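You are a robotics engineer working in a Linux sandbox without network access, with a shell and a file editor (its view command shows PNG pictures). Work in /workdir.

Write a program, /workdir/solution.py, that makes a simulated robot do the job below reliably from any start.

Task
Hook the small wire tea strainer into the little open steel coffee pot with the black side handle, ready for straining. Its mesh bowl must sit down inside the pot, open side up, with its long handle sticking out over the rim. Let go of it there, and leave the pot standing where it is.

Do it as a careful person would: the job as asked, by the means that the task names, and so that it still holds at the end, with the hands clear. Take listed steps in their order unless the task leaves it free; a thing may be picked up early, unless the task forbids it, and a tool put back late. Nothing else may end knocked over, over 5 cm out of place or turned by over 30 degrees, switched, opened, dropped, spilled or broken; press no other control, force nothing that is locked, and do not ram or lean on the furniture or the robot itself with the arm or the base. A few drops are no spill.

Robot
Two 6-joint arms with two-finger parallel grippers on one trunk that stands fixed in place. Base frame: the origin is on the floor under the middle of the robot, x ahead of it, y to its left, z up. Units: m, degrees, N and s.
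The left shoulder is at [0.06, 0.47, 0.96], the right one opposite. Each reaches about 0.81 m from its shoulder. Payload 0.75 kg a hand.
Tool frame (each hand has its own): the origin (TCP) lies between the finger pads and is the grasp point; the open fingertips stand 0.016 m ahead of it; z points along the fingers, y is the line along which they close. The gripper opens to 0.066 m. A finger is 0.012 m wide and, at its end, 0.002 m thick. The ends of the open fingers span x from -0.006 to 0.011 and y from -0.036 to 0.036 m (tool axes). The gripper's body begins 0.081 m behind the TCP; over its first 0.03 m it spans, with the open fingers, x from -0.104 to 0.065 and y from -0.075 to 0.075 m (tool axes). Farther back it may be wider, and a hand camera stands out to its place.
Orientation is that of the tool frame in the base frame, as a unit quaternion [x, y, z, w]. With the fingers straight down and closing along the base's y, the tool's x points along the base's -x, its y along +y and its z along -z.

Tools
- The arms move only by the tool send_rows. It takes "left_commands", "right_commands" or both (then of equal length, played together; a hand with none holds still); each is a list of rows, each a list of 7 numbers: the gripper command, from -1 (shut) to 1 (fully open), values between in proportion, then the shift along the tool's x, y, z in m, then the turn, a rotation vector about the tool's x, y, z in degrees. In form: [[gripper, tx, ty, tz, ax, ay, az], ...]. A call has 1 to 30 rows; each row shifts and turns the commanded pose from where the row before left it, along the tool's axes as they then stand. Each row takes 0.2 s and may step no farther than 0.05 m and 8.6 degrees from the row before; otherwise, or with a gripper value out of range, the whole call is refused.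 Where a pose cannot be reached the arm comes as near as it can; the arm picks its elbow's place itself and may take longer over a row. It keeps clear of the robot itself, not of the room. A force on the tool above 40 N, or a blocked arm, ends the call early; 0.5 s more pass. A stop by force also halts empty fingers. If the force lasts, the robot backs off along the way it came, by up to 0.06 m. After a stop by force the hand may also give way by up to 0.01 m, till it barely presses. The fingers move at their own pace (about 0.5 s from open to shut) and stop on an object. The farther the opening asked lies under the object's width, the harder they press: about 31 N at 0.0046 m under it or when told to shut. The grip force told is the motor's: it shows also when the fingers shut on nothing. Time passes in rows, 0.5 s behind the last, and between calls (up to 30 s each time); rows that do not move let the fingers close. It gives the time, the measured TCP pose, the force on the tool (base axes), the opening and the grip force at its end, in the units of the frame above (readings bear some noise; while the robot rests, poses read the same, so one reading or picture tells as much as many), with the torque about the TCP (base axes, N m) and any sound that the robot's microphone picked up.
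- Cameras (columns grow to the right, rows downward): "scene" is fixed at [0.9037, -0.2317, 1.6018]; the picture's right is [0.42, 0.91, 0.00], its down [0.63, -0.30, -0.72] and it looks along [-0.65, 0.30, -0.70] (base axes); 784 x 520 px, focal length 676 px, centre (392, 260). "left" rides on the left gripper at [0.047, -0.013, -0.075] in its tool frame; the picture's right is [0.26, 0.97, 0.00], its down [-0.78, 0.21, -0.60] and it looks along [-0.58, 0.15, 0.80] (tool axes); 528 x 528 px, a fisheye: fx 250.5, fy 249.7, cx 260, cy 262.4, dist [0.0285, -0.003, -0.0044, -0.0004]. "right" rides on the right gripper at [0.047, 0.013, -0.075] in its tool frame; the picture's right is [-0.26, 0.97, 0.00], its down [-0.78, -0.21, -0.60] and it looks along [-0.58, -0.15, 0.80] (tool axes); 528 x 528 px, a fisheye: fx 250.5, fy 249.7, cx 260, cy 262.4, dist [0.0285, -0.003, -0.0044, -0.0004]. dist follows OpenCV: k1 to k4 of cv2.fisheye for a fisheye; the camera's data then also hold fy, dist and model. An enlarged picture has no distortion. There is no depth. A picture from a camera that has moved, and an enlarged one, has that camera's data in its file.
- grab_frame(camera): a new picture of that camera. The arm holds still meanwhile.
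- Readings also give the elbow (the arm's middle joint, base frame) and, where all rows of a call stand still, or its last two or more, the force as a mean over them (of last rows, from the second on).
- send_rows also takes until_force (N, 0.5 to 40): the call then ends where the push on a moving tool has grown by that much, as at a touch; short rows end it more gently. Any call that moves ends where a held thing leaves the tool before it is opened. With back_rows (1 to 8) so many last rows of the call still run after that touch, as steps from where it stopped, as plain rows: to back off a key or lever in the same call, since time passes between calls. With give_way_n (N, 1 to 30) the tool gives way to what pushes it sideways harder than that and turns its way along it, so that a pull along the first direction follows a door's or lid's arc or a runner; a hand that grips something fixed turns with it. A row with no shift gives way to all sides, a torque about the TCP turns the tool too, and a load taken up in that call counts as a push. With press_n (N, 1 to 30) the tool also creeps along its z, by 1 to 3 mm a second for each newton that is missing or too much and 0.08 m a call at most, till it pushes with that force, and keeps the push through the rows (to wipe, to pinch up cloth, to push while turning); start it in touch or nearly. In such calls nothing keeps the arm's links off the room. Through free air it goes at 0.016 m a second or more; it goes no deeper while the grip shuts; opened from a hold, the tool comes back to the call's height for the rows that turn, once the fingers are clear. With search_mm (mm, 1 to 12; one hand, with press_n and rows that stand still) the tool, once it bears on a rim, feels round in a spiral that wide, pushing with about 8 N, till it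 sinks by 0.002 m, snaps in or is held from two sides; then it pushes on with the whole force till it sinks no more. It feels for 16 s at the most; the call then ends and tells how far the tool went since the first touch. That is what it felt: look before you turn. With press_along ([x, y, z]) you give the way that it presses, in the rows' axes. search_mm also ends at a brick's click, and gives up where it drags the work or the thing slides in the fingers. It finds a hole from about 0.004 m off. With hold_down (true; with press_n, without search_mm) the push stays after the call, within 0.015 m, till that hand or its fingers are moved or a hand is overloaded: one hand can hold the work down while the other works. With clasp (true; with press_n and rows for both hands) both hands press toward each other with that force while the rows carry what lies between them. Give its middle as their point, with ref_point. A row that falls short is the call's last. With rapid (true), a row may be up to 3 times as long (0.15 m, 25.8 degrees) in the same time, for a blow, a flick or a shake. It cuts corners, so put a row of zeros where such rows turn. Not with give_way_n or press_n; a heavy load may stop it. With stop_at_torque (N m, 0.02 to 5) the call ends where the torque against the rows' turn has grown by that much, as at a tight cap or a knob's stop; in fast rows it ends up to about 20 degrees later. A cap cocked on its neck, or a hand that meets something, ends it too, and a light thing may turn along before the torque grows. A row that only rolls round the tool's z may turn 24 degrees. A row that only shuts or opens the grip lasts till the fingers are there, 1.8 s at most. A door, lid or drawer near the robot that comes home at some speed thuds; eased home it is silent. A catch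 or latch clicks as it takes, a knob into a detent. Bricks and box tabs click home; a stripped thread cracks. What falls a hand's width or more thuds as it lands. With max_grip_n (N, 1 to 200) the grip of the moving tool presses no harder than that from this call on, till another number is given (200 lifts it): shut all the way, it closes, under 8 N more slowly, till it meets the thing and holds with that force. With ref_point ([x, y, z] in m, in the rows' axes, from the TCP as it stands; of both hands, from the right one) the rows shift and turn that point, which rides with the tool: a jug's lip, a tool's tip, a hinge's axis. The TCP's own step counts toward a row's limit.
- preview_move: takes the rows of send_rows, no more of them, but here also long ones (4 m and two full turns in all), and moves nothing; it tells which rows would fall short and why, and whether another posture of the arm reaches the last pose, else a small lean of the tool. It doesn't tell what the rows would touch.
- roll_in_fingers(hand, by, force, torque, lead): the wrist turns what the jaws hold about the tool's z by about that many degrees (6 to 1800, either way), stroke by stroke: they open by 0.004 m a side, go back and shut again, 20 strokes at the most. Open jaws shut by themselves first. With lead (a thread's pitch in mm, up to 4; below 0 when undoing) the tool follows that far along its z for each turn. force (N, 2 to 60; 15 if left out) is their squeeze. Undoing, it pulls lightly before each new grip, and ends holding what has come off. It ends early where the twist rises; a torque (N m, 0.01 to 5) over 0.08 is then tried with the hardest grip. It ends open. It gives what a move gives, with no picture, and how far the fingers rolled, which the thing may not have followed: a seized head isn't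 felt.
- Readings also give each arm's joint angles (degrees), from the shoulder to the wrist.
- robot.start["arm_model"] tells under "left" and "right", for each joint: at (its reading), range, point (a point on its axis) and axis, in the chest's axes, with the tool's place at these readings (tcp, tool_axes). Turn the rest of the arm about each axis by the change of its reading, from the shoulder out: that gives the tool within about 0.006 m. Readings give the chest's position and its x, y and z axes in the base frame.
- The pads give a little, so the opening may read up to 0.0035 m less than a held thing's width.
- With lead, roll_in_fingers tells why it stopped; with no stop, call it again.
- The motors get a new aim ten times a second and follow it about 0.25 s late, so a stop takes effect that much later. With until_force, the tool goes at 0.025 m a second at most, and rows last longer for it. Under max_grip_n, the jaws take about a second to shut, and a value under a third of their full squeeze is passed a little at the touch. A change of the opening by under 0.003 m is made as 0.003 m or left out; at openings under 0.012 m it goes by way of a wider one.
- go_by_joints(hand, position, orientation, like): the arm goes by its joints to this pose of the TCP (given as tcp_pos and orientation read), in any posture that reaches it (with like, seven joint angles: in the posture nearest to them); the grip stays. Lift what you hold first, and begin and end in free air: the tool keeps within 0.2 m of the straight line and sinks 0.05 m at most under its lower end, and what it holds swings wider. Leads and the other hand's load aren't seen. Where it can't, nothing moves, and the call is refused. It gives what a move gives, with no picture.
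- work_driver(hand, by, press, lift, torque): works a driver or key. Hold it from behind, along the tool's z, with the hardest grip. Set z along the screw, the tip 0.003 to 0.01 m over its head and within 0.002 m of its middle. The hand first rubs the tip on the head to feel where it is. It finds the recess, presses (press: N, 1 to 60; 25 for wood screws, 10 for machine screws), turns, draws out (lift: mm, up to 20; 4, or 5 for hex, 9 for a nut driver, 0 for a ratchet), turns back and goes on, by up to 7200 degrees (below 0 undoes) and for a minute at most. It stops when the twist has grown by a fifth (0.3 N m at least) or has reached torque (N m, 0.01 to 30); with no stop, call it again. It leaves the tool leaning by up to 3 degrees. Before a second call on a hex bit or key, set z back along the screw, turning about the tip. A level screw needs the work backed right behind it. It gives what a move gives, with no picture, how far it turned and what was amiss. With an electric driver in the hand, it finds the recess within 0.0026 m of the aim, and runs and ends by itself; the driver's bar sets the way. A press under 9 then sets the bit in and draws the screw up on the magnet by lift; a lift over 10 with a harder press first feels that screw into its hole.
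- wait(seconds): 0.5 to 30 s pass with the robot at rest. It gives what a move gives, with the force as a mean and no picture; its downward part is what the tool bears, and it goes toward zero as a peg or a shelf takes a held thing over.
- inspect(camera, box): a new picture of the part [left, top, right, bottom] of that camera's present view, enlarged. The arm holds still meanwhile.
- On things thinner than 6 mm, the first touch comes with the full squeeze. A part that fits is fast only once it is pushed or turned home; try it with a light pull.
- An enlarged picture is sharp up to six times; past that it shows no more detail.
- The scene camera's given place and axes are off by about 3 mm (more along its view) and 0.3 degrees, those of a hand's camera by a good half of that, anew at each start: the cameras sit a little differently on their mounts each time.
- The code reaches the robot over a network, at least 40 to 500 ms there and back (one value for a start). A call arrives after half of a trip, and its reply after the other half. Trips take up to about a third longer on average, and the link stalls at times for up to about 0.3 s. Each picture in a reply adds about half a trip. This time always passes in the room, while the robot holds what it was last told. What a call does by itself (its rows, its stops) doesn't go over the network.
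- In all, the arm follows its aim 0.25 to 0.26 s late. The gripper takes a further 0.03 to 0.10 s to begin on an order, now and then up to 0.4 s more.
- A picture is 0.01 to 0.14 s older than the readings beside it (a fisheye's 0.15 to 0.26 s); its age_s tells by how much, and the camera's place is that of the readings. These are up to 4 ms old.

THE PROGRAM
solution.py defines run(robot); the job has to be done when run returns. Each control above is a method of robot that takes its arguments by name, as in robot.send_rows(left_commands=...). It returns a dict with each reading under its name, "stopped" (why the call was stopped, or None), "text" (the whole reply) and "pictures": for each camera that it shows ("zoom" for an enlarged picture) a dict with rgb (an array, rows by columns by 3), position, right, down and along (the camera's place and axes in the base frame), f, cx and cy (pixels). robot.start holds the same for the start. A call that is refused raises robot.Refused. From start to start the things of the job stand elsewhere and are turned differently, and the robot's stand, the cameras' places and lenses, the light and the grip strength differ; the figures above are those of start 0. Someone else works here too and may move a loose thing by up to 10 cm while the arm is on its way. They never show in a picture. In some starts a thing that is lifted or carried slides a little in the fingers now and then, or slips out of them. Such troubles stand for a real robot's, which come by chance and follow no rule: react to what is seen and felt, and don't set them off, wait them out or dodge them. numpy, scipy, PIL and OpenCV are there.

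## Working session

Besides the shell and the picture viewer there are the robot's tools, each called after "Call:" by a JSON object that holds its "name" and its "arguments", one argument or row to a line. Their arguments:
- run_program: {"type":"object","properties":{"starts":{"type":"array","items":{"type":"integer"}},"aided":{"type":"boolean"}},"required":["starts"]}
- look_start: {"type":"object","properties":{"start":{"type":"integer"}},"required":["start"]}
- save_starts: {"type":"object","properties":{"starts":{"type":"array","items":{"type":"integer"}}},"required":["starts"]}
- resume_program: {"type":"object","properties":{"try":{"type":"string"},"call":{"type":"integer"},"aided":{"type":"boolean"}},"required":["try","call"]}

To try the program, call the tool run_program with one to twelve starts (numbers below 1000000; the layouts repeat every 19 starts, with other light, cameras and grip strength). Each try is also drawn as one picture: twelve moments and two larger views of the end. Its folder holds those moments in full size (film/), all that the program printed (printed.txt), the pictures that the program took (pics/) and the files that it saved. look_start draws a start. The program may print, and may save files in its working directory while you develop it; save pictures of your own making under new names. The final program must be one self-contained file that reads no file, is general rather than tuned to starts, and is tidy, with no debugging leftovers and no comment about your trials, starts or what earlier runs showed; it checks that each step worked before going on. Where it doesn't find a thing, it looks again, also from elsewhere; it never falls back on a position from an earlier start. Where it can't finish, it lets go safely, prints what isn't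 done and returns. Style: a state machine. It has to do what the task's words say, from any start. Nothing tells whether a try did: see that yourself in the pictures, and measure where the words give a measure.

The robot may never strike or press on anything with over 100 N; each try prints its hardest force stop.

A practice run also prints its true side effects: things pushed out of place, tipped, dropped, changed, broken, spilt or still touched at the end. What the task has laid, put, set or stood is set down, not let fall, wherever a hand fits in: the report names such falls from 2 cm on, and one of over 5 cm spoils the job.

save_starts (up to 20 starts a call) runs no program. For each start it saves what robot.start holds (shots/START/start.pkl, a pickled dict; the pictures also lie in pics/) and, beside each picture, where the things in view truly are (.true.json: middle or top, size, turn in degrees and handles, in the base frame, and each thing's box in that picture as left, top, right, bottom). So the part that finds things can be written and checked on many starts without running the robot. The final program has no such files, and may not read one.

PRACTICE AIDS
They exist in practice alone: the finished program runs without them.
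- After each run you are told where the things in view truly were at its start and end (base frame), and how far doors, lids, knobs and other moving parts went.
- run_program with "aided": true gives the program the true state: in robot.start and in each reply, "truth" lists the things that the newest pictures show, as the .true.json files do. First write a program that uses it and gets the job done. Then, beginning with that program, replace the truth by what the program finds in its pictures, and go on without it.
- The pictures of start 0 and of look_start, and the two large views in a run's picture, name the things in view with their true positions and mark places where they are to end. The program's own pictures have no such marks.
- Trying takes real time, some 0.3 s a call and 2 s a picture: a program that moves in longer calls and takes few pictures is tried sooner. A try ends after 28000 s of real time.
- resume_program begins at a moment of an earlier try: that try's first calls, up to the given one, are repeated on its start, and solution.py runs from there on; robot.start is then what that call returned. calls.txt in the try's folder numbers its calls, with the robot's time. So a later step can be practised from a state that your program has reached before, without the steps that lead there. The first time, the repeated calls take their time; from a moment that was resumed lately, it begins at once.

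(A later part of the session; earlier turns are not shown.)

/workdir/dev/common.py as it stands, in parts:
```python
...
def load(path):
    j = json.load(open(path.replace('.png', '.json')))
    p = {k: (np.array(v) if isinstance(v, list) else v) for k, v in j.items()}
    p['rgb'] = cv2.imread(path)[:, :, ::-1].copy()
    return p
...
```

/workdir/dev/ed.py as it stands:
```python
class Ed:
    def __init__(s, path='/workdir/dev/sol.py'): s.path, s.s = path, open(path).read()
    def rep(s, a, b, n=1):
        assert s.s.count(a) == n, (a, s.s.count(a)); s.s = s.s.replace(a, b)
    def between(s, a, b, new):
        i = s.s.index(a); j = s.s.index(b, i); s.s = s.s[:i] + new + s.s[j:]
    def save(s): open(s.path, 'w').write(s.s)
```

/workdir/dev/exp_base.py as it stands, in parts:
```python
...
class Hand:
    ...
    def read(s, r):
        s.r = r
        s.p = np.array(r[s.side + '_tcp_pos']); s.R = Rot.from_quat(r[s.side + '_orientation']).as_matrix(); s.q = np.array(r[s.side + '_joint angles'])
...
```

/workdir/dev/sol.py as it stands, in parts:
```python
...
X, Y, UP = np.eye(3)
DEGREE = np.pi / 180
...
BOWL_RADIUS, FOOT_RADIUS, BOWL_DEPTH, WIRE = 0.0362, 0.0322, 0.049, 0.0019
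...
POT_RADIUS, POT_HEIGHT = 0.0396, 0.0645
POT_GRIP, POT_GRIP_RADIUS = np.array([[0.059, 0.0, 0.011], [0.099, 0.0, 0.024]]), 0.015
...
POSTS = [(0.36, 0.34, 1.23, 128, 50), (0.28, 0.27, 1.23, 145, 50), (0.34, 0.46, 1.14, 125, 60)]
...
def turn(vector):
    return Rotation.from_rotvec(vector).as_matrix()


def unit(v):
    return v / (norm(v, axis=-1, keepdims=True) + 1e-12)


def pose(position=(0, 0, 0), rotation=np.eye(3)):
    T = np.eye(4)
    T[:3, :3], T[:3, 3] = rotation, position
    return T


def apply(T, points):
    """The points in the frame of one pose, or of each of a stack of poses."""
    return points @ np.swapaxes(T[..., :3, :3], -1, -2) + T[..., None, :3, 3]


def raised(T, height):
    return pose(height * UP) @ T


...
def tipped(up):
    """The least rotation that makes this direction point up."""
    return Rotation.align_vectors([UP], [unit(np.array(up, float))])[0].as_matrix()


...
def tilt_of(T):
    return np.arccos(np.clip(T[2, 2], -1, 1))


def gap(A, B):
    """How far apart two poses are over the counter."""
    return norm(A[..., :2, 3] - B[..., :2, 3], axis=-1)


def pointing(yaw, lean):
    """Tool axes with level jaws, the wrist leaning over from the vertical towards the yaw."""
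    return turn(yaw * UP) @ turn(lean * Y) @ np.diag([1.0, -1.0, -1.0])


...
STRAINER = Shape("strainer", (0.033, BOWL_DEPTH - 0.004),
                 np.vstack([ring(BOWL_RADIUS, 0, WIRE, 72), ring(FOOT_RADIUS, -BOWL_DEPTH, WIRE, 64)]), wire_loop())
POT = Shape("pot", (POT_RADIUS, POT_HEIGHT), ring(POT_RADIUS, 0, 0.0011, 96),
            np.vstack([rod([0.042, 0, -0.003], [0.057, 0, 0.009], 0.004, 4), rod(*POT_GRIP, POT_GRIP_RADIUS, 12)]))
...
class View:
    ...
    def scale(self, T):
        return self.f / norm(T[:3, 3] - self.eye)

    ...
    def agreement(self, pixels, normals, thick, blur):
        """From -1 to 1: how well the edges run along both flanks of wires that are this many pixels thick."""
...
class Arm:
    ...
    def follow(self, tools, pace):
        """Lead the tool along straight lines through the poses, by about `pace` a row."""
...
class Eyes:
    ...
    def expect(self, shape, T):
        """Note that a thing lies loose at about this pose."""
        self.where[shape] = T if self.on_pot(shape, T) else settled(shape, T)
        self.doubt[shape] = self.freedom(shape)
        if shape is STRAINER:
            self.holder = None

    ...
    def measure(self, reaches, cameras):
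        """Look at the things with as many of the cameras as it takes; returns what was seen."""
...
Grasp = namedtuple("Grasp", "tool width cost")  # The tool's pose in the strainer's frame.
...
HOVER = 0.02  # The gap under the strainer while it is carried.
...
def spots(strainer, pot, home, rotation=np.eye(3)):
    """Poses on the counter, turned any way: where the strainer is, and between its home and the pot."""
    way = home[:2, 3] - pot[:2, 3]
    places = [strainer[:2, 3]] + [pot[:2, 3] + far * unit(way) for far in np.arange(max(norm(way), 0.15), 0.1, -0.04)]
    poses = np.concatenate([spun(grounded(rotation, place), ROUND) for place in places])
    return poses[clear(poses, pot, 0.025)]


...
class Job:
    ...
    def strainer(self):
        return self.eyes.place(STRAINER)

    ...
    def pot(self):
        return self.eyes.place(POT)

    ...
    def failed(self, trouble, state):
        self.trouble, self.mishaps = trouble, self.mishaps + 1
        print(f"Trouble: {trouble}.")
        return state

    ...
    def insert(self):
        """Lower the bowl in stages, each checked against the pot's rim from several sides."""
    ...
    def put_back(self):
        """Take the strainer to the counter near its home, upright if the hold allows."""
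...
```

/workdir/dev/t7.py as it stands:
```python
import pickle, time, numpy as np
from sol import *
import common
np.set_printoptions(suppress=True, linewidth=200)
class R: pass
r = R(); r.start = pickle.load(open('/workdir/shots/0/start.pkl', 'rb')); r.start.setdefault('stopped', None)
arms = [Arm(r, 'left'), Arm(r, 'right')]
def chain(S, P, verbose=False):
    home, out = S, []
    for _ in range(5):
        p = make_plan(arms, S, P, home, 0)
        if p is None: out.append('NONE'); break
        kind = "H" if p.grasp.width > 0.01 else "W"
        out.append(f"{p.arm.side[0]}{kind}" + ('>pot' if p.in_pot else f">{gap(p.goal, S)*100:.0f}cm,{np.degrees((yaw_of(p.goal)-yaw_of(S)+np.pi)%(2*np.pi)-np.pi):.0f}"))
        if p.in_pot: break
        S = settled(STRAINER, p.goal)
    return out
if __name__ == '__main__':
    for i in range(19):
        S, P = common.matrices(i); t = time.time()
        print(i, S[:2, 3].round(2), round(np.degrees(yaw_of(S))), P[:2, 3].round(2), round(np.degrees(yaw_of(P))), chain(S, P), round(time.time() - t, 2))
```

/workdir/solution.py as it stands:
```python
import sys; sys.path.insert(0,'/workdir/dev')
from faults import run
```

View /tmp/a.png

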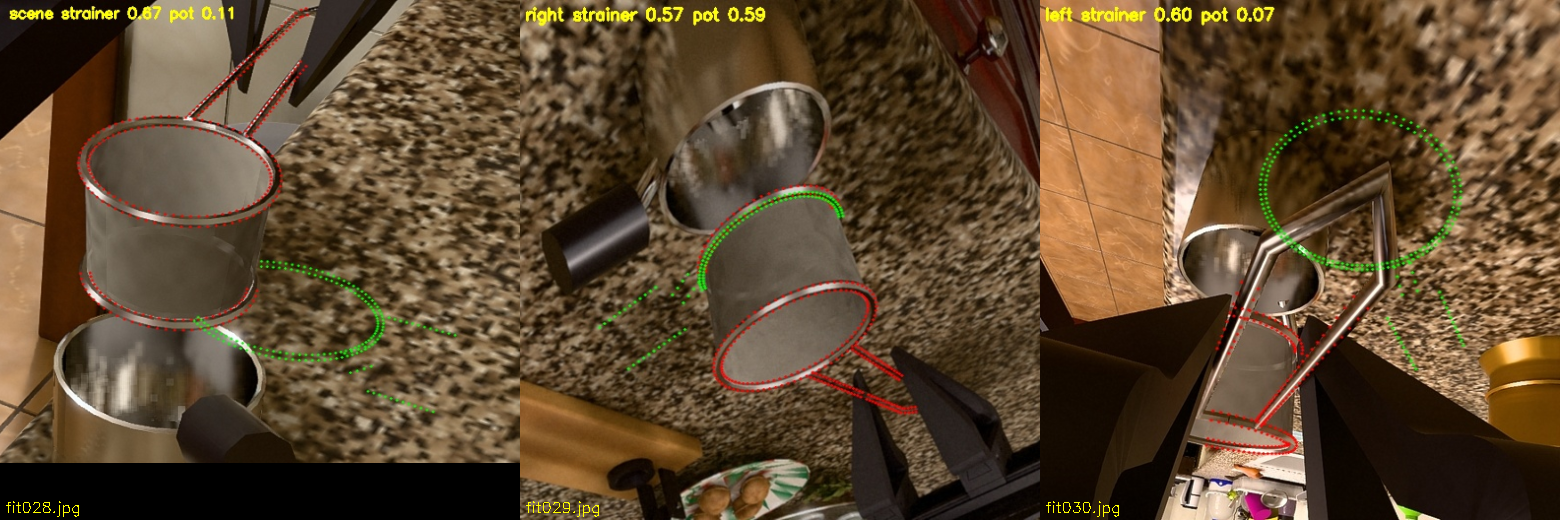

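```bash
cd /workdir; d=$(ls -d runs/*start5001); echo $d; awk '/^INSERT/,/^CHOOSE/' $d/log.txt | grep -v -e bias | cut -c1-170 | head -48
```

```text
runs/025_start5001
INSERT call 27 t=31.7 open 0.0209 
      #28 scene strainer q 0.58 ring 0.61 hdl 0.47 n 160 2.5px/mm d [ 1.2 -5.5  6.1] [ 0.3 -1.7  0.4]
      #28 scene pot      q 0.52 ring 0.58 hdl 0.29 n  88 2.3px/mm d [-0.5 -2.5  2.9] [ 1.1 -0.4  1.6]
      #29 right strainer q 0.45 ring 0.40 hdl 0.56 n 154 1.5px/mm d [3.7 0.4 1.2] [ 0.1 -2.2 -1.2]
      #29 right pot      q 0.48 ring 0.52 hdl 0.23 n 112 1.5px/mm d [1.1 2.  1.4] [ 0.1 -0.3  5.6]
    fused S [ 533.3  -15.8 1039.3] yaw 127.5 tilt 1.8 mid [ 497.   33. 1014.] P [529.8 -18.1 944.6] yaw -47.0 tilt 0.2 foot [ 5.1  2.4 45.8] 
   left t=35.0 at [465.  52. 998.] miss [-1.  -1.2 -1. ] [-0.1  0.3 -0. ] trim [-0.   0.2  0.  -0.8  0.   0.8  0.2] span 0.542 open 0.0209
      #31 scene strainer q 0.53 ring 0.55 hdl 0.48 n 160 3.2px/mm d [-1.7 -6.   6.4] [0.4 0.3 0.3]
      #31 scene pot      q 0.44 ring 0.47 hdl 0.27 n 103 3.1px/mm d [-0.3 -4.9  3.4] [-2.7 -0.9 -1.3]
      #32 right strainer q 0.47 ring 0.49 hdl 0.45 n 154 1.7px/mm d [-0.9 -1.9  0.3] [-0.  -0.3 -0.7]
      #32 right pot      q 0.45 ring 0.50 hdl 0.24 n  80 1.6px/mm d [ 0.6  2.2 -0.2] [ 0.4 -0.8  2.9]
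    fused S [527.1 -19.2 999.8] yaw 127.4 tilt 1.5 mid [490.  30. 974.] P [529.9 -19.3 944.5] yaw -47.0 tilt 0.2 foot [-1.5  0.3  6.3] 
   left t=37.6 at [467.  51. 973.] miss [ 0.6 -1.   0.3] [0.  0.1 0.2] trim [-0.   0.1  0.  -0.5  0.   0.6  0. ] span 0.535 open 0.0209
      #34 scene strainer q 0.45 ring 0.44 hdl 0.46 n 148 3.5px/mm d [-1.5 -3.5  4.2] [0.4 0.4 0.2]
      #34 scene pot      q 0.45 ring 0.50 hdl 0.23 n  81 3.4px/mm d [-0.6 -3.   3.4] [-1.3  0.1  0. ]
      #35 right strainer q 0.41 ring 0.41 hdl 0.40 n 134 1.7px/mm d [-0.3 -1.3 -0.4] [-0.5  0.  -0.8]
      #35 right pot      q 0.42 ring 0.49 hdl 0.11 n  79 1.6px/mm d [ 1.3  2.2 -1.4] [ 0.3  0.1 -0.7]
    fused S [529.3 -20.2 974.7] yaw 127.7 tilt 1.2 mid [492.  29. 950.] P [529.9 -18.9 944.5] yaw -46.7 tilt 0.2 foot [  0.4  -1.  -18.8] 
   left t=40.3 at [467.  51. 953.] miss [-0.1 -0.8  2.3] [-0.1 -0.2  0.3] trim [-0.1  0.1  0.  -0.5  0.1  0.6 -0.2] span 0.528 open 0.0209
      #37 scene strainer q 0.44 ring 0.43 hdl 0.45 n 142 3.6px/mm d [-0.9 -3.5  4.3] [ 0.2 -0.  -0.1]
      #37 scene pot      q 0.48 ring 0.52 hdl 0.25 n 112 3.5px/mm d [-0.4 -1.3  4.7] [ 4.6 -1.6  2. ]
      #38 right strainer q 0.42 ring 0.45 hdl 0.38 n 119 1.7px/mm d [ 0.5  0.6 -0. ] [-0.2  0.1 -0.2]
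      #38 right pot      q 0.36 ring 0.42 hdl 0.15 n  79 1.6px/mm d [ 0.4  5.2 -1.7] [-0.   0.5  1.6]
    fused S [529.6 -20.7 956.8] yaw 127.8 tilt 1.3 mid [493.  28. 932.] P [530.  -16.3 944.7] yaw -46.1 tilt 0.2 foot [  0.7  -4.2 -36.8] 
   left t=42.4 at [466.  55. 946.] miss [-0.8 -0.  -3.3] [ 0.2  0.3 -0.1] trim [-0.1  0.1  0.  -0.5  0.1  0.6 -0.1] span 0.523 open 0.0209
      #40 scene strainer q 0.45 ring 0.45 hdl 0.46 n 148 3.6px/mm d [-1.3 -4.8  5.3] [ 0.2  0.  -0.1]
      #40 scene pot      q 0.47 ring 0.51 hdl 0.23 n 112 3.5px/mm d [ 0.5 -2.1  1. ] [1.7 0.4 0.7]
      #41 right strainer q 0.45 ring 0.47 hdl 0.41 n 131 1.7px/mm d [-0.7 -1.3 -0.2] [ 0.1 -0.4 -0.7]
      #41 right pot      q 0.49 ring 0.53 hdl 0.25 n 112 1.6px/mm d [0.4 2.9 0.6] [-1.2 -0.  -1.7]
    fused S [529.1 -14.8 946.3] yaw 127.4 tilt 1.3 mid [492.  34. 922.] P [530.4 -17.  944.6] yaw -46.0 tilt 0.2 foot [ -0.2   2.8 -47.3] 
RELEASE call 41 t=42.4 open 0.0209 
RETREAT call 42 t=45.0 open 0.066 
   left t=47.8 at [ 460.   69. 1030.] miss [0.2 1.3 0.4] [ 0.1 -0.   0.3] trim [-0.1  0.1  0.  -0.6  0.1  0.6 -0.2] span 0.545 open 0.066
   left t=49.7 at [ 365.  340. 1229.] miss [ 4.9 -0.4 -1.2] [0.4 0.3 0.2] trim [0. 0. 0. 0. 0. 0. 0.] span 0.450 open 0.066
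SURVEY call 44 t=49.7 open 0.066 
      #45 scene pot      q 0.52 ring 0.57 hdl 0.25 n 112 4.1px/mm d [-0.9 -3.1  2.9] [ 1.1 -0.2  0.2]
    fused S [529.1 -14.8 938.3] yaw 127.4 tilt 1.3 mid [492.  34. 914.] P [529.9 -17.6 944.6] yaw -46.0 tilt 0.3 foot [  0.2   3.3 -55.3] 
      #46 scene strainer q 0.46 ring 0.48 hdl 0.42 n 144 3.5px/mm d [-0.8 -2.3  1. ] [-0.7  1.2  0.6]
    fused S [528.4 -16.4 938.4] yaw 128.0 tilt 0.1 mid [491.  32. 914.] P [529.9 -17.6 944.6] yaw -46.0 tilt 0.3 foot [ -1.5   1.1 -55.2] 
      #47 scene strainer q 0.48 ring 0.49 hdl 0.46 n 149 3.3px/mm d [-0.3 -1.1  1.3] [-0.2 -0.1 -0.2]
      #47 scene pot      q 0.52 ring 0.57 hdl 0.25 n 112 3.3px/mm d [-0.6 -2.2  2.6] [ 0.9 -0.5 -0.2]
      #48 right strainer q 0.25 ring 0.21 hdl 0.30 n 137 1.6px/mm d [ 1.1  0.4 -1.4] [-1.3  0.7  0.1]
      #48 right pot      q 0.33 ring 0.34 hdl 0.26 n 112 1.6px/mm d [ 1.6  3.7 -1.6] [-0.2 -1.   0.8]
      #49 left  strainer q 0.47 ring 0.43 hdl 0.51 n 162 1.8px/mm d [-17.3 -14.7  11.2] [ 0.6  3.9 -2.5]
      #49 left  pot      q 0.08 ring 0.06 hdl 0.20 n 112 1.8px/mm d [-0.7 -2.3  2.7] [ 1.2  0.7 -0.6]
    fused S [527.8 -19.3 941.8] yaw 127.7 tilt 0.5 mid [490.  29. 918.] P [529.8 -17.5 944.6] yaw -46.1 tilt 0.3 foot [ -2.3  -1.7 -51.8] 
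!!! TROUBLE the strainer does not sit right in the pot
CHOOSE call 49 t=49.7 open 0.066 
```

```bash
cd /workdir; for f in runs/03[56]_*/log.txt runs/02[0-9]_*/log.txt; do awk -v f=$f '/^INSERT/{i=1} /^(LIFT|CARRY|SET_DOWN)/{i=0} i&&/fused/{l=$0} i&&/ t=.* at /{m=$0} /^RELEASE/&&i{match(l,/S \[[^]]*\] yaw [^ ]* tilt [^ ]*/); s=substr(l,RSTART,RLENGTH); match(l,/foot \[[^]]*\]/); ft=substr(l,RSTART,RLENGTH); match(m,/miss \[[^]]*\]/); ms=substr(m,RSTART,RLENGTH); match($0,/true S \([^)]*\)/); print substr(f,6,14), ft, ms, substr($0,RSTART+8,RLENGTH-8); i=0}' $f; done | tail -70
```

```text
035_start6006/ foot [ -1.4   1.7 -43.8] miss [0.2 1.  0.5] [0.452, -0.128, 0.93], 155.0, 3)
035_start6012/ foot [  0.1  -0.  -44.8] miss [ 0.9  0.5 -1.3] [0.529, -0.094, 0.924], 127.0, 1)
035_start6025/ foot [ -2.7  -0.2 -41.7] miss [-0.5 -0.1  1.6] [0.454, -0.126, 0.929], 155.0, 3)
035_start6031/ foot [ -1.4  -1.4 -42.9] miss [0.6 0.5 0.8] [0.528, -0.094, 0.926], 127.0, 1)
036_start7600/ foot [  1.3   1.1 -45. ] miss [ 1.1  0.1 -0.8] [0.437, -0.074, 0.925], 137.0, 1)
036_start7601/ foot [ -0.5   0.8 -43.8] miss [-0.  -0.3  0.4] [0.431, 0.101, 0.925], 95.0, 0)
036_start7603/ foot [ -0.2  -0.6 -43.4] miss [ 0.7 -1.6  0. ] [0.387, 0.0, 0.926], 146.0, 2)
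036_start7605/ foot [  0.7   1.4 -43.4] miss [-0.3  0.1  0.9] [0.446, 0.034, 0.928], 92.0, 1)
036_start7607/ foot [  1.    0.4 -44.7] miss [ 0.3 -0.  -0. ] [0.453, -0.064, 0.927], 106.0, 2)
036_start7610/ foot [ -0.5   0.9 -42.2] miss [-0.1 -0.3  1.6] [0.461, -0.05, 0.93], 126.0, 2)
036_start7612/ foot [ -1.7   0.4 -40.9] miss [0.6 0.1 0.7] [0.405, 0.074, 0.931], 147.0, 4)
036_start7614/ foot [ -2.4  -0.6 -42.6] miss [-0.5  0.9  1. ] [0.457, -0.069, 0.928], 164.0, 2)
036_start7615/ foot [ -0.7   1.1 -42.9] miss [0.1 0.4 1.1] [0.473, 0.001, 0.928], 99.0, 2)
036_start7617/ foot [ -0.1   0.7 -44.1] miss [ 0.8 -0.4 -1.1] [0.497, -0.063, 0.926], 138.0, 1)
036_start7618/ foot [  1.2   1.2 -45. ] miss [ 0.7 -0.4  0.4] [0.543, 0.042, 0.926], 97.0, 1)
020_start3101/ foot [ -0.6   0.5 -43. ] miss [-0.4 -1.4  2.8] 
020_start3202/ foot [ -0.8   0.8 -44.4] miss [-0.9 -0.   0.1] 
020_start3303/ foot [ -2.4   0.7 -43.5] miss [-0.6  0.5  1.3] 
020_start3404/ foot [ -1.3   2.1 -43.7] miss [-0.8  1.   0. ] 
020_start3505/ foot [ -1.9   3.  -44.8] miss [-0.3  0.3  1. ] 
020_start3606/ foot [ -0.5   0.2 -44.5] miss [-0.3  0.6 -1.1] 
020_start3707/ foot [ -0.5   0.7 -42.8] miss [0.2 0.4 2. ] 
020_start3808/ foot [ -0.8   1.2 -42.5] miss [-0.8 -1.5  3.2] 
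020_start3909/ foot [  1.2  -0.6 -45. ] miss [ 0.7 -0.1  1.3] 
020_start4010/ foot [  0.9   1.9 -44.9] miss [ 1.   0.3 -0.5] 
020_start4111/ foot [  0.7   1.3 -44.3] miss [ 0.8 -0.  -0.1] 
024_start4212/ foot [  1.2  -2.9 -41.4] miss [0.5 0.2 0.9] [0.492, -0.218, 0.928], -119.0, 3)
025_start5001/ foot [ -0.2   2.8 -47.3] miss [-0.8 -0.  -3.3] 
025_start5001/ foot [ -1.8   0.7 -41.6] miss [-0.5 -0.7  1.7] 
025_start5002/ foot [ -1.3   0.3 -43. ] miss [-0.  -0.3  1.4] 
025_start5003/ foot [ -0.4  -0.9 -41.5] miss [ 0.1 -0.5  2.3] 
025_start5004/ foot [ -0.8  -0.5 -43.1] miss [-0.4 -0.7 -0.1] 
025_start5005/ foot [ -0.6  -0.8 -42.7] miss [ 1.5 -0.9  1.5] 
025_start5006/ foot [  0.5   0.7 -43.9] miss [ 1.1 -0.6 -0.4] 
025_start5007/ foot [  0.1  -1.3 -43.4] miss [ 0.5 -0.6 -0.2] 
025_start5008/ foot [ -1.5   3.5 -44. ] miss [ 0.2  2.6 -1.4] 
025_start5009/ foot [ -2.1   2.5 -44.9] miss [-0.   0.4 -1.1] 
025_start5010/ foot [ -0.3  -0.5 -42.9] miss [-0.7 -0.5 -0.2] 
025_start5011/ foot [ -1.7   0.9 -42.8] miss [0.7 1.1 0.8] 
025_start5012/ foot [ -1.9  -0.9 -43.2] miss [ 0.7 -0.9  0.2] 
028_start0/log foot [ -0.5  -1.1 -43.1] miss [ 0.2 -1.1  0.3] [0.436, -0.076, 0.925], 136.0, 0)
028_start1/log foot [  1.6   2.3 -45.6] miss [0.3 0.1 0.4] [0.43, 0.102, 0.926], 98.0, 1)
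028_start2/log foot [ -1.6   1.3 -43.6] miss [ 0.6 -0.1  0.3] [0.455, -0.127, 0.928], 155.0, 3)
028_start3/log foot [  1.9  -0.8 -43.3] miss [ 1.7 -0.8 -0.2] [0.424, 0.027, 0.926], 105.0, 2)
028_start5/log foot [  0.1  -0.3 -42.7] miss [-0.1  0.2  0.9] [0.448, 0.034, 0.928], 91.0, 1)
028_start7/log foot [ -0.3  -0.5 -43. ] miss [ 0.4 -0.5 -0.3] [0.448, -0.065, 0.926], 112.0, 1)
029_start11/lo foot [  2.3   0.7 -43.5] miss [ 2.4 -1.6  2.6] [0.572, -0.033, 0.927], 127.0, 0)
029_start12/lo foot [ -0.   -1.8 -42.6] miss [ 0.3 -1.1  0.5] [0.407, 0.075, 0.929], 146.0, 3)
029_start14/lo foot [  0.1  -0.5 -43.2] miss [ 1.4 -0.2  0.1] [0.459, -0.07, 0.926], 164.0, 2)
029_start15/lo foot [ -1.5  -1.9 -41.5] miss [0.4 0.7 1.1] [0.458, -0.002, 0.928], 111.0, 1)
029_start16/lo foot [ -2.7   1.1 -46.6] miss [-1.2 -0.7 -0.8] [0.548, 0.007, 0.925], 125.0, 2)
```

```bash
cd /workdir/dev; python - <<'E'
from ed import Ed
e = Ed()
e.between('''    def insert(self):''', '''    def put_back(self):''', '''    def insert(self):
        """Lower the bowl in stages, each checked against the pot's rim from several sides."""
        stages = [(BOWL_DEPTH + HOVER, 0.025), (BOWL_DEPTH + 0.011, 0.002), (0.03, 0.003), (0.009, 0.009)]
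        stage = 0
        for _ in range(12):
            height, tolerance = stages[stage]
            depth = min(height, BOWL_DEPTH)
            mouth = self.pot[:3, 3] + (height - depth) * UP
            if stage:
                level = tilt_of(self.strainer) < 2.5 * DEGREE or stage > 1
                axes = (self.strainer if level else self.plan.goal)[:3, :3]
                self.arm.follow([pose(mouth + depth * axes[:, 2], axes) @ self.hold], 0.007)
            seen = self.eyes.measure({STRAINER: 0.012 if stage else 0.025, POT: 0 if stage else 0.01}, self.cameras)
            if not any(a.arm is b.arm for a, b in combinations(seen, 2)):
                return self.failed("strainer and pot are not seen together", self.lift)
            error = apply(self.strainer, -depth * UP)[0] - self.pot[:3, 3] - (height - depth) * UP
            astray = norm(error[:2]) > 0.025 or (stage > 1 and np.abs(error).max() > 0.009)
            if astray or tilt_of(self.strainer) > 9 * DEGREE or self.arm.empty:
                return self.failed("the bowl is not where it should be", self.lift)
            if norm(error[:2]) < tolerance and (tilt_of(self.strainer) < 5 * DEGREE or stage != 1):
                stage += 1
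                if stage == len(stages):
                    self.eyes.expect(STRAINER, raised(self.strainer, self.pot[2, 3] - self.strainer[2, 3]))
                    return self.release
        return self.failed("the bowl does not come into line with the pot", self.lift)

''')
e.rep('''            depth = min(height, BOWL_DEPTH)
            mouth = self.pot[:3, 3] + (height - depth) * UP
            if stage:''', '''            depth = min(height, BOWL_DEPTH)
            if stage:''')
e.rep('''pose(mouth + depth * axes[:, 2], axes)''', '''pose(self.pot[:3, 3] + (height - depth) * UP + depth * axes[:, 2], axes)''')
e.save()
E
awk 'length>120 {print NR": "length}' sol.py | wc -l; awk 'length>120 {print NR": "$0}' sol.py
python - <<'E'
import ast, re, collections
src = open('/workdir/dev/sol.py').read(); tree = ast.parse(src)
names = collections.Counter(re.findall(r'[A-Za-z_]\w*', src))
defs = [n.name for n in ast.walk(tree) if isinstance(n, (ast.FunctionDef, ast.ClassDef))]
defs += [t.id for n in ast.walk(tree) if isinstance(n, ast.Assign) for tt in n.targets for t in ast.walk(tt) if isinstance(t, ast.Name)]
defs += [t.attr for n in ast.walk(tree) if isinstance(n, ast.Assign) for tt in n.targets for t in ast.walk(tt) if isinstance(t, ast.Attribute)]
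defs += [a.asname or a.name for n in ast.walk(tree) if isinstance(n, (ast.Import, ast.ImportFrom)) for a in n.names]
print([d for d in set(defs) if names[d] < 2])
E
```

```text
12
93:     return [pose(pivot, turn([a, b, 0])) @ pose(-pivot) @ T for a, b in product(angles, angles) if np.hypot(a, b) < np.pi / 2]
301:         score = self.agreement(pixels + shifts[:, None], normals, shape.thick[keep] * scale, 0.6 * step * self.scale(T)).mean(1)
304:         return score.max() * np.sqrt(keep.sum()), pose(self.eye, turn(np.cross(unit(ray), unit(found)))) @ pose(-self.eye) @ T
323:             fit = self.agreement(probes, normals[:, None], (shape.thick[keep] * scale)[:, None], 0.3 * width * np.median(scale))
406:         self.posts = [pose([x, y * self.sign, z], pointing(yaw * DEGREE * self.sign, lean * DEGREE)) for x, y, z, yaw, lean in POSTS]
563:         pixels = unit(c[:, :2]) * (off_axis if arm else np.tan(off_axis))[:, None] * whole["f"] + [whole["cx"], whole["cy"]]
746: WALL_GRASPS = [Grasp(pose(turn(azimuth * UP) @ [BOWL_RADIUS, 0, -0.002], pointing(azimuth + side * np.pi / 2, lean * DEGREE)),
748:                for azimuth in np.arange(60, 301, 15) * DEGREE for side in (-1, 1) for lean in (-55, -45, -35, 15, 25, 35, 45, 55)]
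751: POT_TOPS = [(np.zeros(3), POT_RADIUS)] + [(place + POT_GRIP_RADIUS * UP, POT_GRIP_RADIUS) for place in np.linspace(*POT_GRIP, 3)]
902:         return gap(self.strainer, self.pot) < 0.008 and tilt_of(self.strainer) < 15 * DEGREE and bowl < 0.008 and handle > -0.002
1017:                 self.arm.follow([pose(self.pot[:3, 3] + (height - depth) * UP + depth * axes[:, 2], axes) @ self.hold], 0.007)
1034:         upright, as_held = (spots(self.strainer, self.pot, self.home, R) for R in (np.eye(3), tipped(self.strainer[2, :3])))
[]
```

```bash
cd /workdir/dev; python - <<'E'
from ed import Ed
e = Ed()
e.rep('''    return [pose(pivot, turn([a, b, 0])) @ pose(-pivot) @ T for a, b in product(angles, angles) if np.hypot(a, b) < np.pi / 2]''',
'''    return [turned_about(pivot, [a, b, 0], T) for a, b in product(angles, angles) if np.hypot(a, b) < np.pi / 2]''')
e.rep('''def tumbled(T, pivot):''', '''def turned_about(pivot, vector, T):
    return pose(pivot, turn(vector)) @ pose(-pivot) @ T


def tumbled(T, pivot):''')
e.rep('''        score = self.agreement(pixels + shifts[:, None], normals, shape.thick[keep] * scale, 0.6 * step * self.scale(T)).mean(1)''',
'''        blur = 0.6 * step * self.scale(T)
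        score = self.agreement(pixels + shifts[:, None], normals, shape.thick[keep] * scale, blur).mean(1)''')
e.rep('''pose(self.eye, turn(np.cross(unit(ray), unit(found)))) @ pose(-self.eye) @ T''', '''turned_about(self.eye, np.cross(unit(ray), unit(found)), T)''')
e.rep('''            fit = self.agreement(probes, normals[:, None], (shape.thick[keep] * scale)[:, None], 0.3 * width * np.median(scale))''',
'''            blur = 0.3 * width * np.median(scale)
            fit = self.agreement(probes, normals[:, None], (shape.thick[keep] * scale)[:, None], blur)''')
e.rep('''        self.posts = [pose([x, y * self.sign, z], pointing(yaw * DEGREE * self.sign, lean * DEGREE)) for x, y, z, yaw, lean in POSTS]''',
'''        self.posts = [pose([x, y * self.sign, z], pointing(yaw * DEGREE * self.sign, lean * DEGREE))
                      for x, y, z, yaw, lean in POSTS]''')
e.rep('''        pixels = unit(c[:, :2]) * (off_axis if arm else np.tan(off_axis))[:, None] * whole["f"] + [whole["cx"], whole["cy"]]''',
'''        off_centre = whole["f"] * (off_axis if arm else np.tan(off_axis))
        pixels = unit(c[:, :2]) * off_centre[:, None] + [whole["cx"], whole["cy"]]''')
e.between('''WALL_GRASPS = [''', '''STRAINER_POINTS =''', '''WALL_GRASPS = [Grasp(pose(turn(azimuth * UP) @ [BOWL_RADIUS, 0, -0.002], pointing(azimuth + side, lean * DEGREE)),
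                     0.0045, 0.3 + ((lean - 25) / 40) ** 2)
               for azimuth in np.arange(60, 301, 15) * DEGREE for side in (-np.pi / 2, np.pi / 2)
               for lean in (-55, -45, -35, 15, 25, 35, 45, 55)]

''')
e.rep('''POT_TOPS = [(np.zeros(3), POT_RADIUS)] + [(place + POT_GRIP_RADIUS * UP, POT_GRIP_RADIUS) for place in np.linspace(*POT_GRIP, 3)]''',
'''POT_TOPS = [(np.zeros(3), POT_RADIUS),
            *((place + POT_GRIP_RADIUS * UP, POT_GRIP_RADIUS) for place in np.linspace(*POT_GRIP, 3))]''')
e.rep('''        return gap(self.strainer, self.pot) < 0.008 and tilt_of(self.strainer) < 15 * DEGREE and bowl < 0.008 and handle > -0.002''',
'''        inside = gap(self.strainer, self.pot) < 0.008 and bowl < 0.008
        return inside and tilt_of(self.strainer) < 15 * DEGREE and handle > -0.002''')
e.rep('''                self.arm.follow([pose(self.pot[:3, 3] + (height - depth) * UP + depth * axes[:, 2], axes) @ self.hold], 0.007)''',
'''                goal = pose(self.pot[:3, 3] + (height - depth) * UP + depth * axes[:, 2], axes)
                self.arm.follow([goal @ self.hold], 0.007)''')
e.rep('''        upright, as_held = (spots(self.strainer, self.pot, self.home, R) for R in (np.eye(3), tipped(self.strainer[2, :3])))''',
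'''        upright = spots(self.strainer, self.pot, self.home)
        as_held = spots(self.strainer, self.pot, self.home, tipped(self.strainer[2, :3]))''')
e.rep('np.linalg.LinAlgError', 'ValueError')
e.rep('''        """Lower the bowl in stages, each checked against the pot's rim from several sides."""
''', '''        """Lower the bowl in stages, each checked against the pot's rim from several sides.

        A stage is a height of the bowl's rim over the pot's, and how far off the middle the bowl may be there.
        """
''')
e.rep('''        """Come round the grasp in stages, all but the last corrected by the hand's own camera."""
''', '''        """Come round the grasp in stages, all but the last corrected by the hand's own camera.

        A stage is a distance from the grasp, and how far the tool may be shifted and turned there.
        """
''')
e.save()
E
awk 'length>120 {print NR": "$0}' sol.py; python t7.py | cut -c1-90 | awk '{printf "%s; ", $0}' | sed 's/  */ /g' | cut -c1-1400; echo
python - <<'E'
import pickle, glob, numpy as np
vals = [pickle.load(open(f,'rb')) for f in glob.glob('/workdir/shots/*/start.pkl')]
print(len(vals), [k for k in vals[0] if 'chest' in k])
k = [k for k in vals[0] if 'chest' in k][0]
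a = np.array([v[k] for v in vals]); print(a.min(0), a.max(0))
E
cp sol.py ../solution.py
```

```text
0 [0.57 0.09] 155 [ 0.48 -0.12] 86 ['lH>pot'] 0.48; 1 [0.45 0.24] 95 [0.44 0.04] -2 ['lH>pot'] 0.85; 2 [0.58 0.08] 154 [ 0.51 -0.15] 105 ['lH>pot'] 0.8; 3 [0.62 0.1 ] 141 [ 0.44 -0.03] -95 ['lH>pot'] 0.44; 4 [0.43 0.23] 28 [ 0.53 -0.02] -48 ['lH>pot'] 0.84; 5 [0.53 0.09] 88 [ 0.45 -0.03] -46 ['lH>pot'] 0.37; 6 [0.45 0.14] 20 [ 0.44 -0.04] -92 ['lW>0cm,50', 'lH>pot'] 1.14; 7 [0.52 0.26] 86 [ 0.47 -0.12] 166 ['lH>pot'] 1.07; 8 [0.58 0.34] 161 [ 0.57 -0.14] -99 ['lH>pot'] 1.09; 9 [0.61 0.11] 76 [ 0.53 -0.05] -162 ['lW>0cm,34', 'lH>pot'] 0.68; 10 [0.53 0.22] -167 [ 0.5 -0.1] 176 ['lH>pot'] 0.99; 11 [0.54 0.18] 147 [ 0.61 -0.08] -128 ['lH>pot'] 0.61; 12 [0.56 0.27] 136 [0.46 0.04] -134 ['lH>pot'] 0.61; 13 [0.61 0.23] -100 [ 0.52 -0.16] -37 ['lW>12cm,-30', 'rH>pot'] 1.34; 14 [0.57 0.13] 109 [ 0.52 -0.09] 114 ['lH>pot'] 0.6; 15 [0.61 0.08] 115 [ 0.48 -0.06] 160 ['lH>pot'] 0.39; 16 [0.47 0.07] 79 [ 0.59 -0.04] -85 ['lH>pot'] 0.56; 17 [0.59 0.18] -146 [ 0.54 -0.1 ] 86 ['lH>pot'] 0.54; 18 [0.61 0.16] 108 [ 0.55 -0.02] -40 ['lH>pot'] 0.48; 

19 ['chest position', 'chest axes']
[-2.000e-04 -1.000e-04  9.598e-01] [2.000e-04 3.000e-04 9.602e-01]
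```

Call:
{"name": "run_program", "arguments": {
  "starts": [8003,8004,8005,8006,8007,8008,8009,8010,8011,8012,8013,8014]
}}

```text
start 8003: the program ran to its end; ended at 67 s after 45 calls; force stops 0; side effects: none; picture: runs/037_start8003/film.png
truly, at the start (base frame, m): tea strainer middle [0.485, 0.26, 0.906], turned 28.0 degrees
truly, at the end (base frame, m): tea strainer middle [0.494, 0.034, 0.923], turned 122.0 degrees; coffee pot top [0.528, -0.02, 0.884], turned -48.0 degrees; nutcracker lever middle [0.74, 0.234, 1.054], turned to -49.9 degrees (shut -50.0, open 18.0)
truly, parts that move: nutcracker lever turns from -50 (shut) to 18 (open) degrees: -49.9 at the start, -49.9 to -49.9 on the way, -49.9 at the end; cutlery drawer slides from 0 (shut) to 350 (open) mm: 0 at the start, 0 to 0 on the way, 0 at the end; spoon drawer slides from 0 (shut) to 350 (open) mm: 0 at the start, 0 to 0 on the way, 0 at the end
Done: the strainer sits in the pot.

start 8004: the program ran to its end; ended at 43 s after 43 calls; force stops 0; side effects: none; picture: runs/037_start8004/film.png
truly, at the start (base frame, m): tea strainer middle [0.532, 0.156, 0.906], turned 88.0 degrees; coffee pot top [0.448, -0.029, 0.884], turned -46.0 degrees; little coffee pot middle [0.47, -0.052, 0.931], turned -46.0 degrees
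truly, at the end (base frame, m): tea strainer middle [0.449, 0.034, 0.923], turned 88.0 degrees; coffee pot top [0.448, -0.029, 0.884], turned -45.0 degrees; little coffee pot middle [0.47, -0.052, 0.931], turned -45.0 degrees; nutcracker lever middle [0.74, 0.184, 1.054], turned to -49.9 degrees (shut -50.0, open 18.0)
truly, parts that move: nutcracker lever turns from -50 (shut) to 18 (open) degrees: -49.9 at the start, -49.9 to -49.9 on the way, -49.9 at the end; cutlery drawer slides from 0 (shut) to 350 (open) mm: 0 at the start, 0 to 0 on the way, 0 at the end; spoon drawer slides from 0 (shut) to 350 (open) mm: 0 at the start, 0 to 0 on the way, 0 at the end
Done: the strainer sits in the pot.

start 8005: the program ran to its end; ended at 93 s after 79 calls; force stops 0; side effects: none; picture: runs/037_start8005/film.png
truly, at the start (base frame, m): tea strainer middle [0.511, 0.163, 0.906], turned 20.0 degrees; coffee pot top [0.441, -0.041, 0.884], turned -92.0 degrees; little coffee pot middle [0.44, -0.072, 0.931], turned -92.0 degrees
truly, at the end (base frame, m): tea strainer middle [0.443, 0.023, 0.923], turned 89.0 degrees; coffee pot top [0.441, -0.041, 0.884], turned -92.0 degrees; little coffee pot middle [0.44, -0.072, 0.931], turned -92.0 degrees
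truly, parts that move: nutcracker lever turns from -50 (shut) to 18 (open) degrees: -49.9 at the start, -49.9 to -49.9 on the way, -49.9 at the end; cutlery drawer slides from 0 (shut) to 350 (open) mm: 0 at the start, 0 to 0 on the way, 0 at the end; spoon drawer slides from 0 (shut) to 350 (open) mm: 0 at the start, 0 to 0 on the way, 0 at the end
Done: the strainer sits in the pot.

start 8006: the program ran to its end; ended at 58 s after 48 calls; force stops 0; side effects: none; picture: runs/037_start8006/film.png
truly, at the start (base frame, m): tea strainer middle [0.52, 0.325, 0.906], turned 86.0 degrees; coffee pot top [0.47, -0.124, 0.884], turned 166.0 degrees; little coffee pot middle [0.44, -0.116, 0.931], turned 166.0 degrees
truly, at the end (base frame, m): tea strainer middle [0.45, -0.064, 0.923], turned 108.0 degrees; coffee pot top [0.47, -0.124, 0.884], turned 166.0 degrees; little coffee pot middle [0.44, -0.116, 0.931], turned 166.0 degrees; nutcracker lever middle [0.74, 0.184, 1.054], turned to -49.9 degrees (shut -50.0, open 18.0)
truly, parts that move: nutcracker lever turns from -50 (shut) to 18 (open) degrees: -49.9 at the start, -49.9 to -49.9 on the way, -49.9 at the end; cutlery drawer slides from 0 (shut) to 350 (open) mm: 0 at the start, 0 to 0 on the way, 0 at the end; spoon drawer slides from 0 (shut) to 350 (open) mm: 0 at the start, 0 to 0 on the way, 0 at the end
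Done: the strainer sits in the pot.

start 8007: the program ran to its end; ended at 75 s after 52 calls; force stops 0; side effects: none; picture: runs/037_start8007/film.png
truly, at the start (base frame, m): tea strainer middle [0.525, 0.358, 0.906], turned 161.0 degrees; coffee pot top [0.566, -0.144, 0.884], turned -99.0 degrees
truly, at the end (base frame, m): tea strainer middle [0.529, -0.091, 0.923], turned 125.0 degrees; coffee pot top [0.566, -0.144, 0.884], turned -99.0 degrees; little coffee pot middle [0.561, -0.175, 0.931], turned -99.0 degrees; nutcracker lever middle [0.74, 0.234, 1.054], turned to -49.9 degrees (shut -50.0, open 18.0)
truly, parts that move: nutcracker lever turns from -50 (shut) to 18 (open) degrees: -49.9 at the start, -49.9 to -49.9 on the way, -49.9 at the end; cutlery drawer slides from 0 (shut) to 350 (open) mm: 0 at the start, 0 to 0 on the way, 0 at the end; spoon drawer slides from 0 (shut) to 350 (open) mm: 0 at the start, 0 to 0 on the way, 0 at the end
Done: the strainer sits in the pot.

start 8008: the program ran to its end; ended at 105 s after 70 calls; force stops 0; side effects: none; picture: runs/037_start8008/film.png
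truly, at the start (base frame, m): tea strainer middle [0.625, 0.174, 0.906], turned 76.0 degrees; coffee pot top [0.528, -0.045, 0.884], turned -162.0 degrees; little coffee pot middle [0.498, -0.055, 0.931], turned -162.0 degrees
truly, at the end (base frame, m): tea strainer middle [0.497, 0.01, 0.924], turned 120.0 degrees; coffee pot top [0.528, -0.045, 0.884], turned -162.0 degrees; little coffee pot middle [0.498, -0.054, 0.931], turned -162.0 degrees
truly, parts that move: nutcracker lever turns from -50 (shut) to 18 (open) degrees: -49.9 at the start, -49.9 to -49.9 on the way, -49.9 at the end; cutlery drawer slides from 0 (shut) to 350 (open) mm: 0 at the start, 0 to 0 on the way, 0 at the end; scale needle turns from 0 (shut) to 360 (open) degrees: -0 at the start, -0 to -0 on the way, -0 at the end; coffee mill drawer slides from 0 (shut) to 75 (open) mm: -0 at the start, -0 to -0 on the way, -0 at the end; spoon drawer slides from 0 (shut) to 350 (open) mm: 0 at the start, 0 to 0 on the way, 0 at the end
Done: the strainer sits in the pot.

start 8009: the program ran to its end; ended at 69 s after 52 calls; force stops 0; side effects: none; picture: runs/037_start8009/film.png
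truly, at the start (base frame, m): tea strainer middle [0.466, 0.209, 0.906], turned -167.0 degrees; coffee pot top [0.498, -0.1, 0.884], turned 176.0 degrees; little coffee pot middle [0.467, -0.098, 0.931], turned 176.0 degrees
truly, at the end (base frame, m): tea strainer middle [0.46, -0.049, 0.923], turned 126.0 degrees; coffee pot top [0.498, -0.1, 0.884], turned 176.0 degrees; little coffee pot middle [0.467, -0.098, 0.931], turned 176.0 degrees; nutcracker lever middle [0.74, 0.184, 1.054], turned to -49.9 degrees (shut -50.0, open 18.0)
truly, parts that move: nutcracker lever turns from -50 (shut) to 18 (open) degrees: -49.9 at the start, -49.9 to -49.9 on the way, -49.9 at the end; cutlery drawer slides from 0 (shut) to 350 (open) mm: 0 at the start, 0 to 0 on the way, 0 at the end; spoon drawer slides from 0 (shut) to 350 (open) mm: 0 at the start, 0 to 0 on the way, 0 at the end
Done: the strainer sits in the pot.

start 8010: the program ran to its end; ended at 70 s after 51 calls; force stops 0; side effects: none; picture: runs/037_start8010/film.png
truly, at the start (base frame, m): tea strainer middle [0.49, 0.217, 0.906], turned 147.0 degrees; coffee pot top [0.607, -0.083, 0.884], turned -128.0 degrees; little coffee pot middle [0.588, -0.108, 0.931], turned -128.0 degrees
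truly, at the end (base frame, m): tea strainer middle [0.558, -0.042, 0.923], turned 141.0 degrees; coffee pot top [0.607, -0.083, 0.884], turned -128.0 degrees; nutcracker lever middle [0.74, 0.184, 1.054], turned to -49.9 degrees (shut -50.0, open 18.0); little coffee pot middle [0.588, -0.108, 0.931], turned -128.0 degrees
truly, parts that move: nutcracker lever turns from -50 (shut) to 18 (open) degrees: -49.9 at the start, -49.9 to -49.9 on the way, -49.9 at the end; cutlery drawer slides from 0 (shut) to 350 (open) mm: 0 at the start, 0 to 0 on the way, 0 at the end; spoon drawer slides from 0 (shut) to 350 (open) mm: 0 at the start, 0 to 0 on the way, 0 at the end
Done: the strainer sits in the pot.

start 8011: the program ran to its end; ended at 55 s after 44 calls; force stops 0; side effects: none; picture: runs/037_start8011/film.png
truly, at the start (base frame, m): tea strainer middle [0.52, 0.314, 0.906], turned 136.0 degrees; coffee pot top [0.457, 0.039, 0.884], turned -134.0 degrees; little coffee pot middle [0.435, 0.016, 0.931], turned -134.0 degrees
truly, at the end (base frame, m): tea strainer middle [0.404, 0.073, 0.924], turned 148.0 degrees; coffee pot top [0.457, 0.039, 0.884], turned -133.0 degrees; nutcracker lever middle [0.74, 0.184, 1.054], turned to -49.9 degrees (shut -50.0, open 18.0); little coffee pot middle [0.435, 0.016, 0.931], turned -133.0 degrees
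truly, parts that move: nutcracker lever turns from -50 (shut) to 18 (open) degrees: -49.9 at the start, -49.9 to -49.9 on the way, -49.9 at the end; cutlery drawer slides from 0 (shut) to 350 (open) mm: 0 at the start, 0 to 0 on the way, 0 at the end; spoon drawer slides from 0 (shut) to 350 (open) mm: 0 at the start, 0 to 0 on the way, 0 at the end
Done: the strainer sits in the pot.

start 8012: the program ran to its end; ended at 83 s after 74 calls; force stops 0; side effects: none; picture: runs/037_start8012/film.png
truly, at the start (base frame, m): tea strainer middle [0.595, 0.164, 0.906], turned -100.0 degrees; coffee pot top [0.522, -0.161, 0.884], turned -36.0 degrees; little coffee pot middle [0.547, -0.18, 0.931], turned -36.0 degrees
truly, at the end (base frame, m): tea strainer middle [0.494, -0.216, 0.924], turned -116.0 degrees; coffee pot top [0.522, -0.16, 0.884], turned -38.0 degrees; little coffee pot middle [0.547, -0.179, 0.931], turned -38.0 degrees
truly, parts that move: nutcracker lever turns from -50 (shut) to 18 (open) degrees: -49.9 at the start, -49.9 to -49.9 on the way, -49.9 at the end; cutlery drawer slides from 0 (shut) to 350 (open) mm: 0 at the start, 0 to 0 on the way, 0 at the end; spoon drawer slides from 0 (shut) to 350 (open) mm: 0 at the start, 0 to 0 on the way, 0 at the end
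Done: the strainer sits in the pot.

start 8013: the program ran to its end; ended at 58 s after 51 calls; force stops 0; side effects: none; picture: runs/037_start8013/film.png
truly, at the start (base frame, m): tea strainer middle [0.549, 0.188, 0.906], turned 109.0 degrees; coffee pot top [0.518, -0.087, 0.884], turned 114.0 degrees; little coffee pot middle [0.505, -0.059, 0.931], turned 114.0 degrees
truly, at the end (base frame, m): tea strainer middle [0.457, -0.069, 0.924], turned 164.0 degrees; coffee pot top [0.518, -0.087, 0.884], turned 114.0 degrees; nutcracker lever middle [0.74, 0.234, 1.054], turned to -49.9 degrees (shut -50.0, open 18.0); little coffee pot middle [0.505, -0.058, 0.931], turned 114.0 degrees
truly, parts that move: nutcracker lever turns from -50 (shut) to 18 (open) degrees: -49.9 at the start, -49.9 to -49.9 on the way, -49.9 at the end; cutlery drawer slides from 0 (shut) to 350 (open) mm: 0 at the start, 0 to 0 on the way, 0 at the end; spoon drawer slides from 0 (shut) to 350 (open) mm: 0 at the start, 0 to 0 on the way, 0 at the end
Done: the strainer sits in the pot.

start 8014: the program ran to its end; ended at 48 s after 45 calls; force stops 0; side effects: none; picture: runs/037_start8014/film.png
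truly, at the start (base frame, m): tea strainer middle [0.58, 0.136, 0.906], turned 115.0 degrees; coffee pot top [0.483, -0.061, 0.884], turned 160.0 degrees; little coffee pot middle [0.454, -0.05, 0.931], turned 160.0 degrees
truly, at the end (base frame, m): tea strainer middle [0.461, -0.001, 0.923], turned 111.0 degrees; coffee pot top [0.483, -0.06, 0.884], turned 161.0 degrees; little coffee pot middle [0.454, -0.05, 0.931], turned 161.0 degrees
truly, parts that move: nutcracker lever turns from -50 (shut) to 18 (open) degrees: -49.9 at the start, -49.9 to -49.9 on the way, -49.9 at the end; cutlery drawer slides from 0 (shut) to 350 (open) mm: 0 at the start, 0 to 0 on the way, 0 at the end; spoon drawer slides from 0 (shut) to 350 (open) mm: 0 at the start, 0 to 0 on the way, 0 at the end
Done: the strainer sits in the pot.
```

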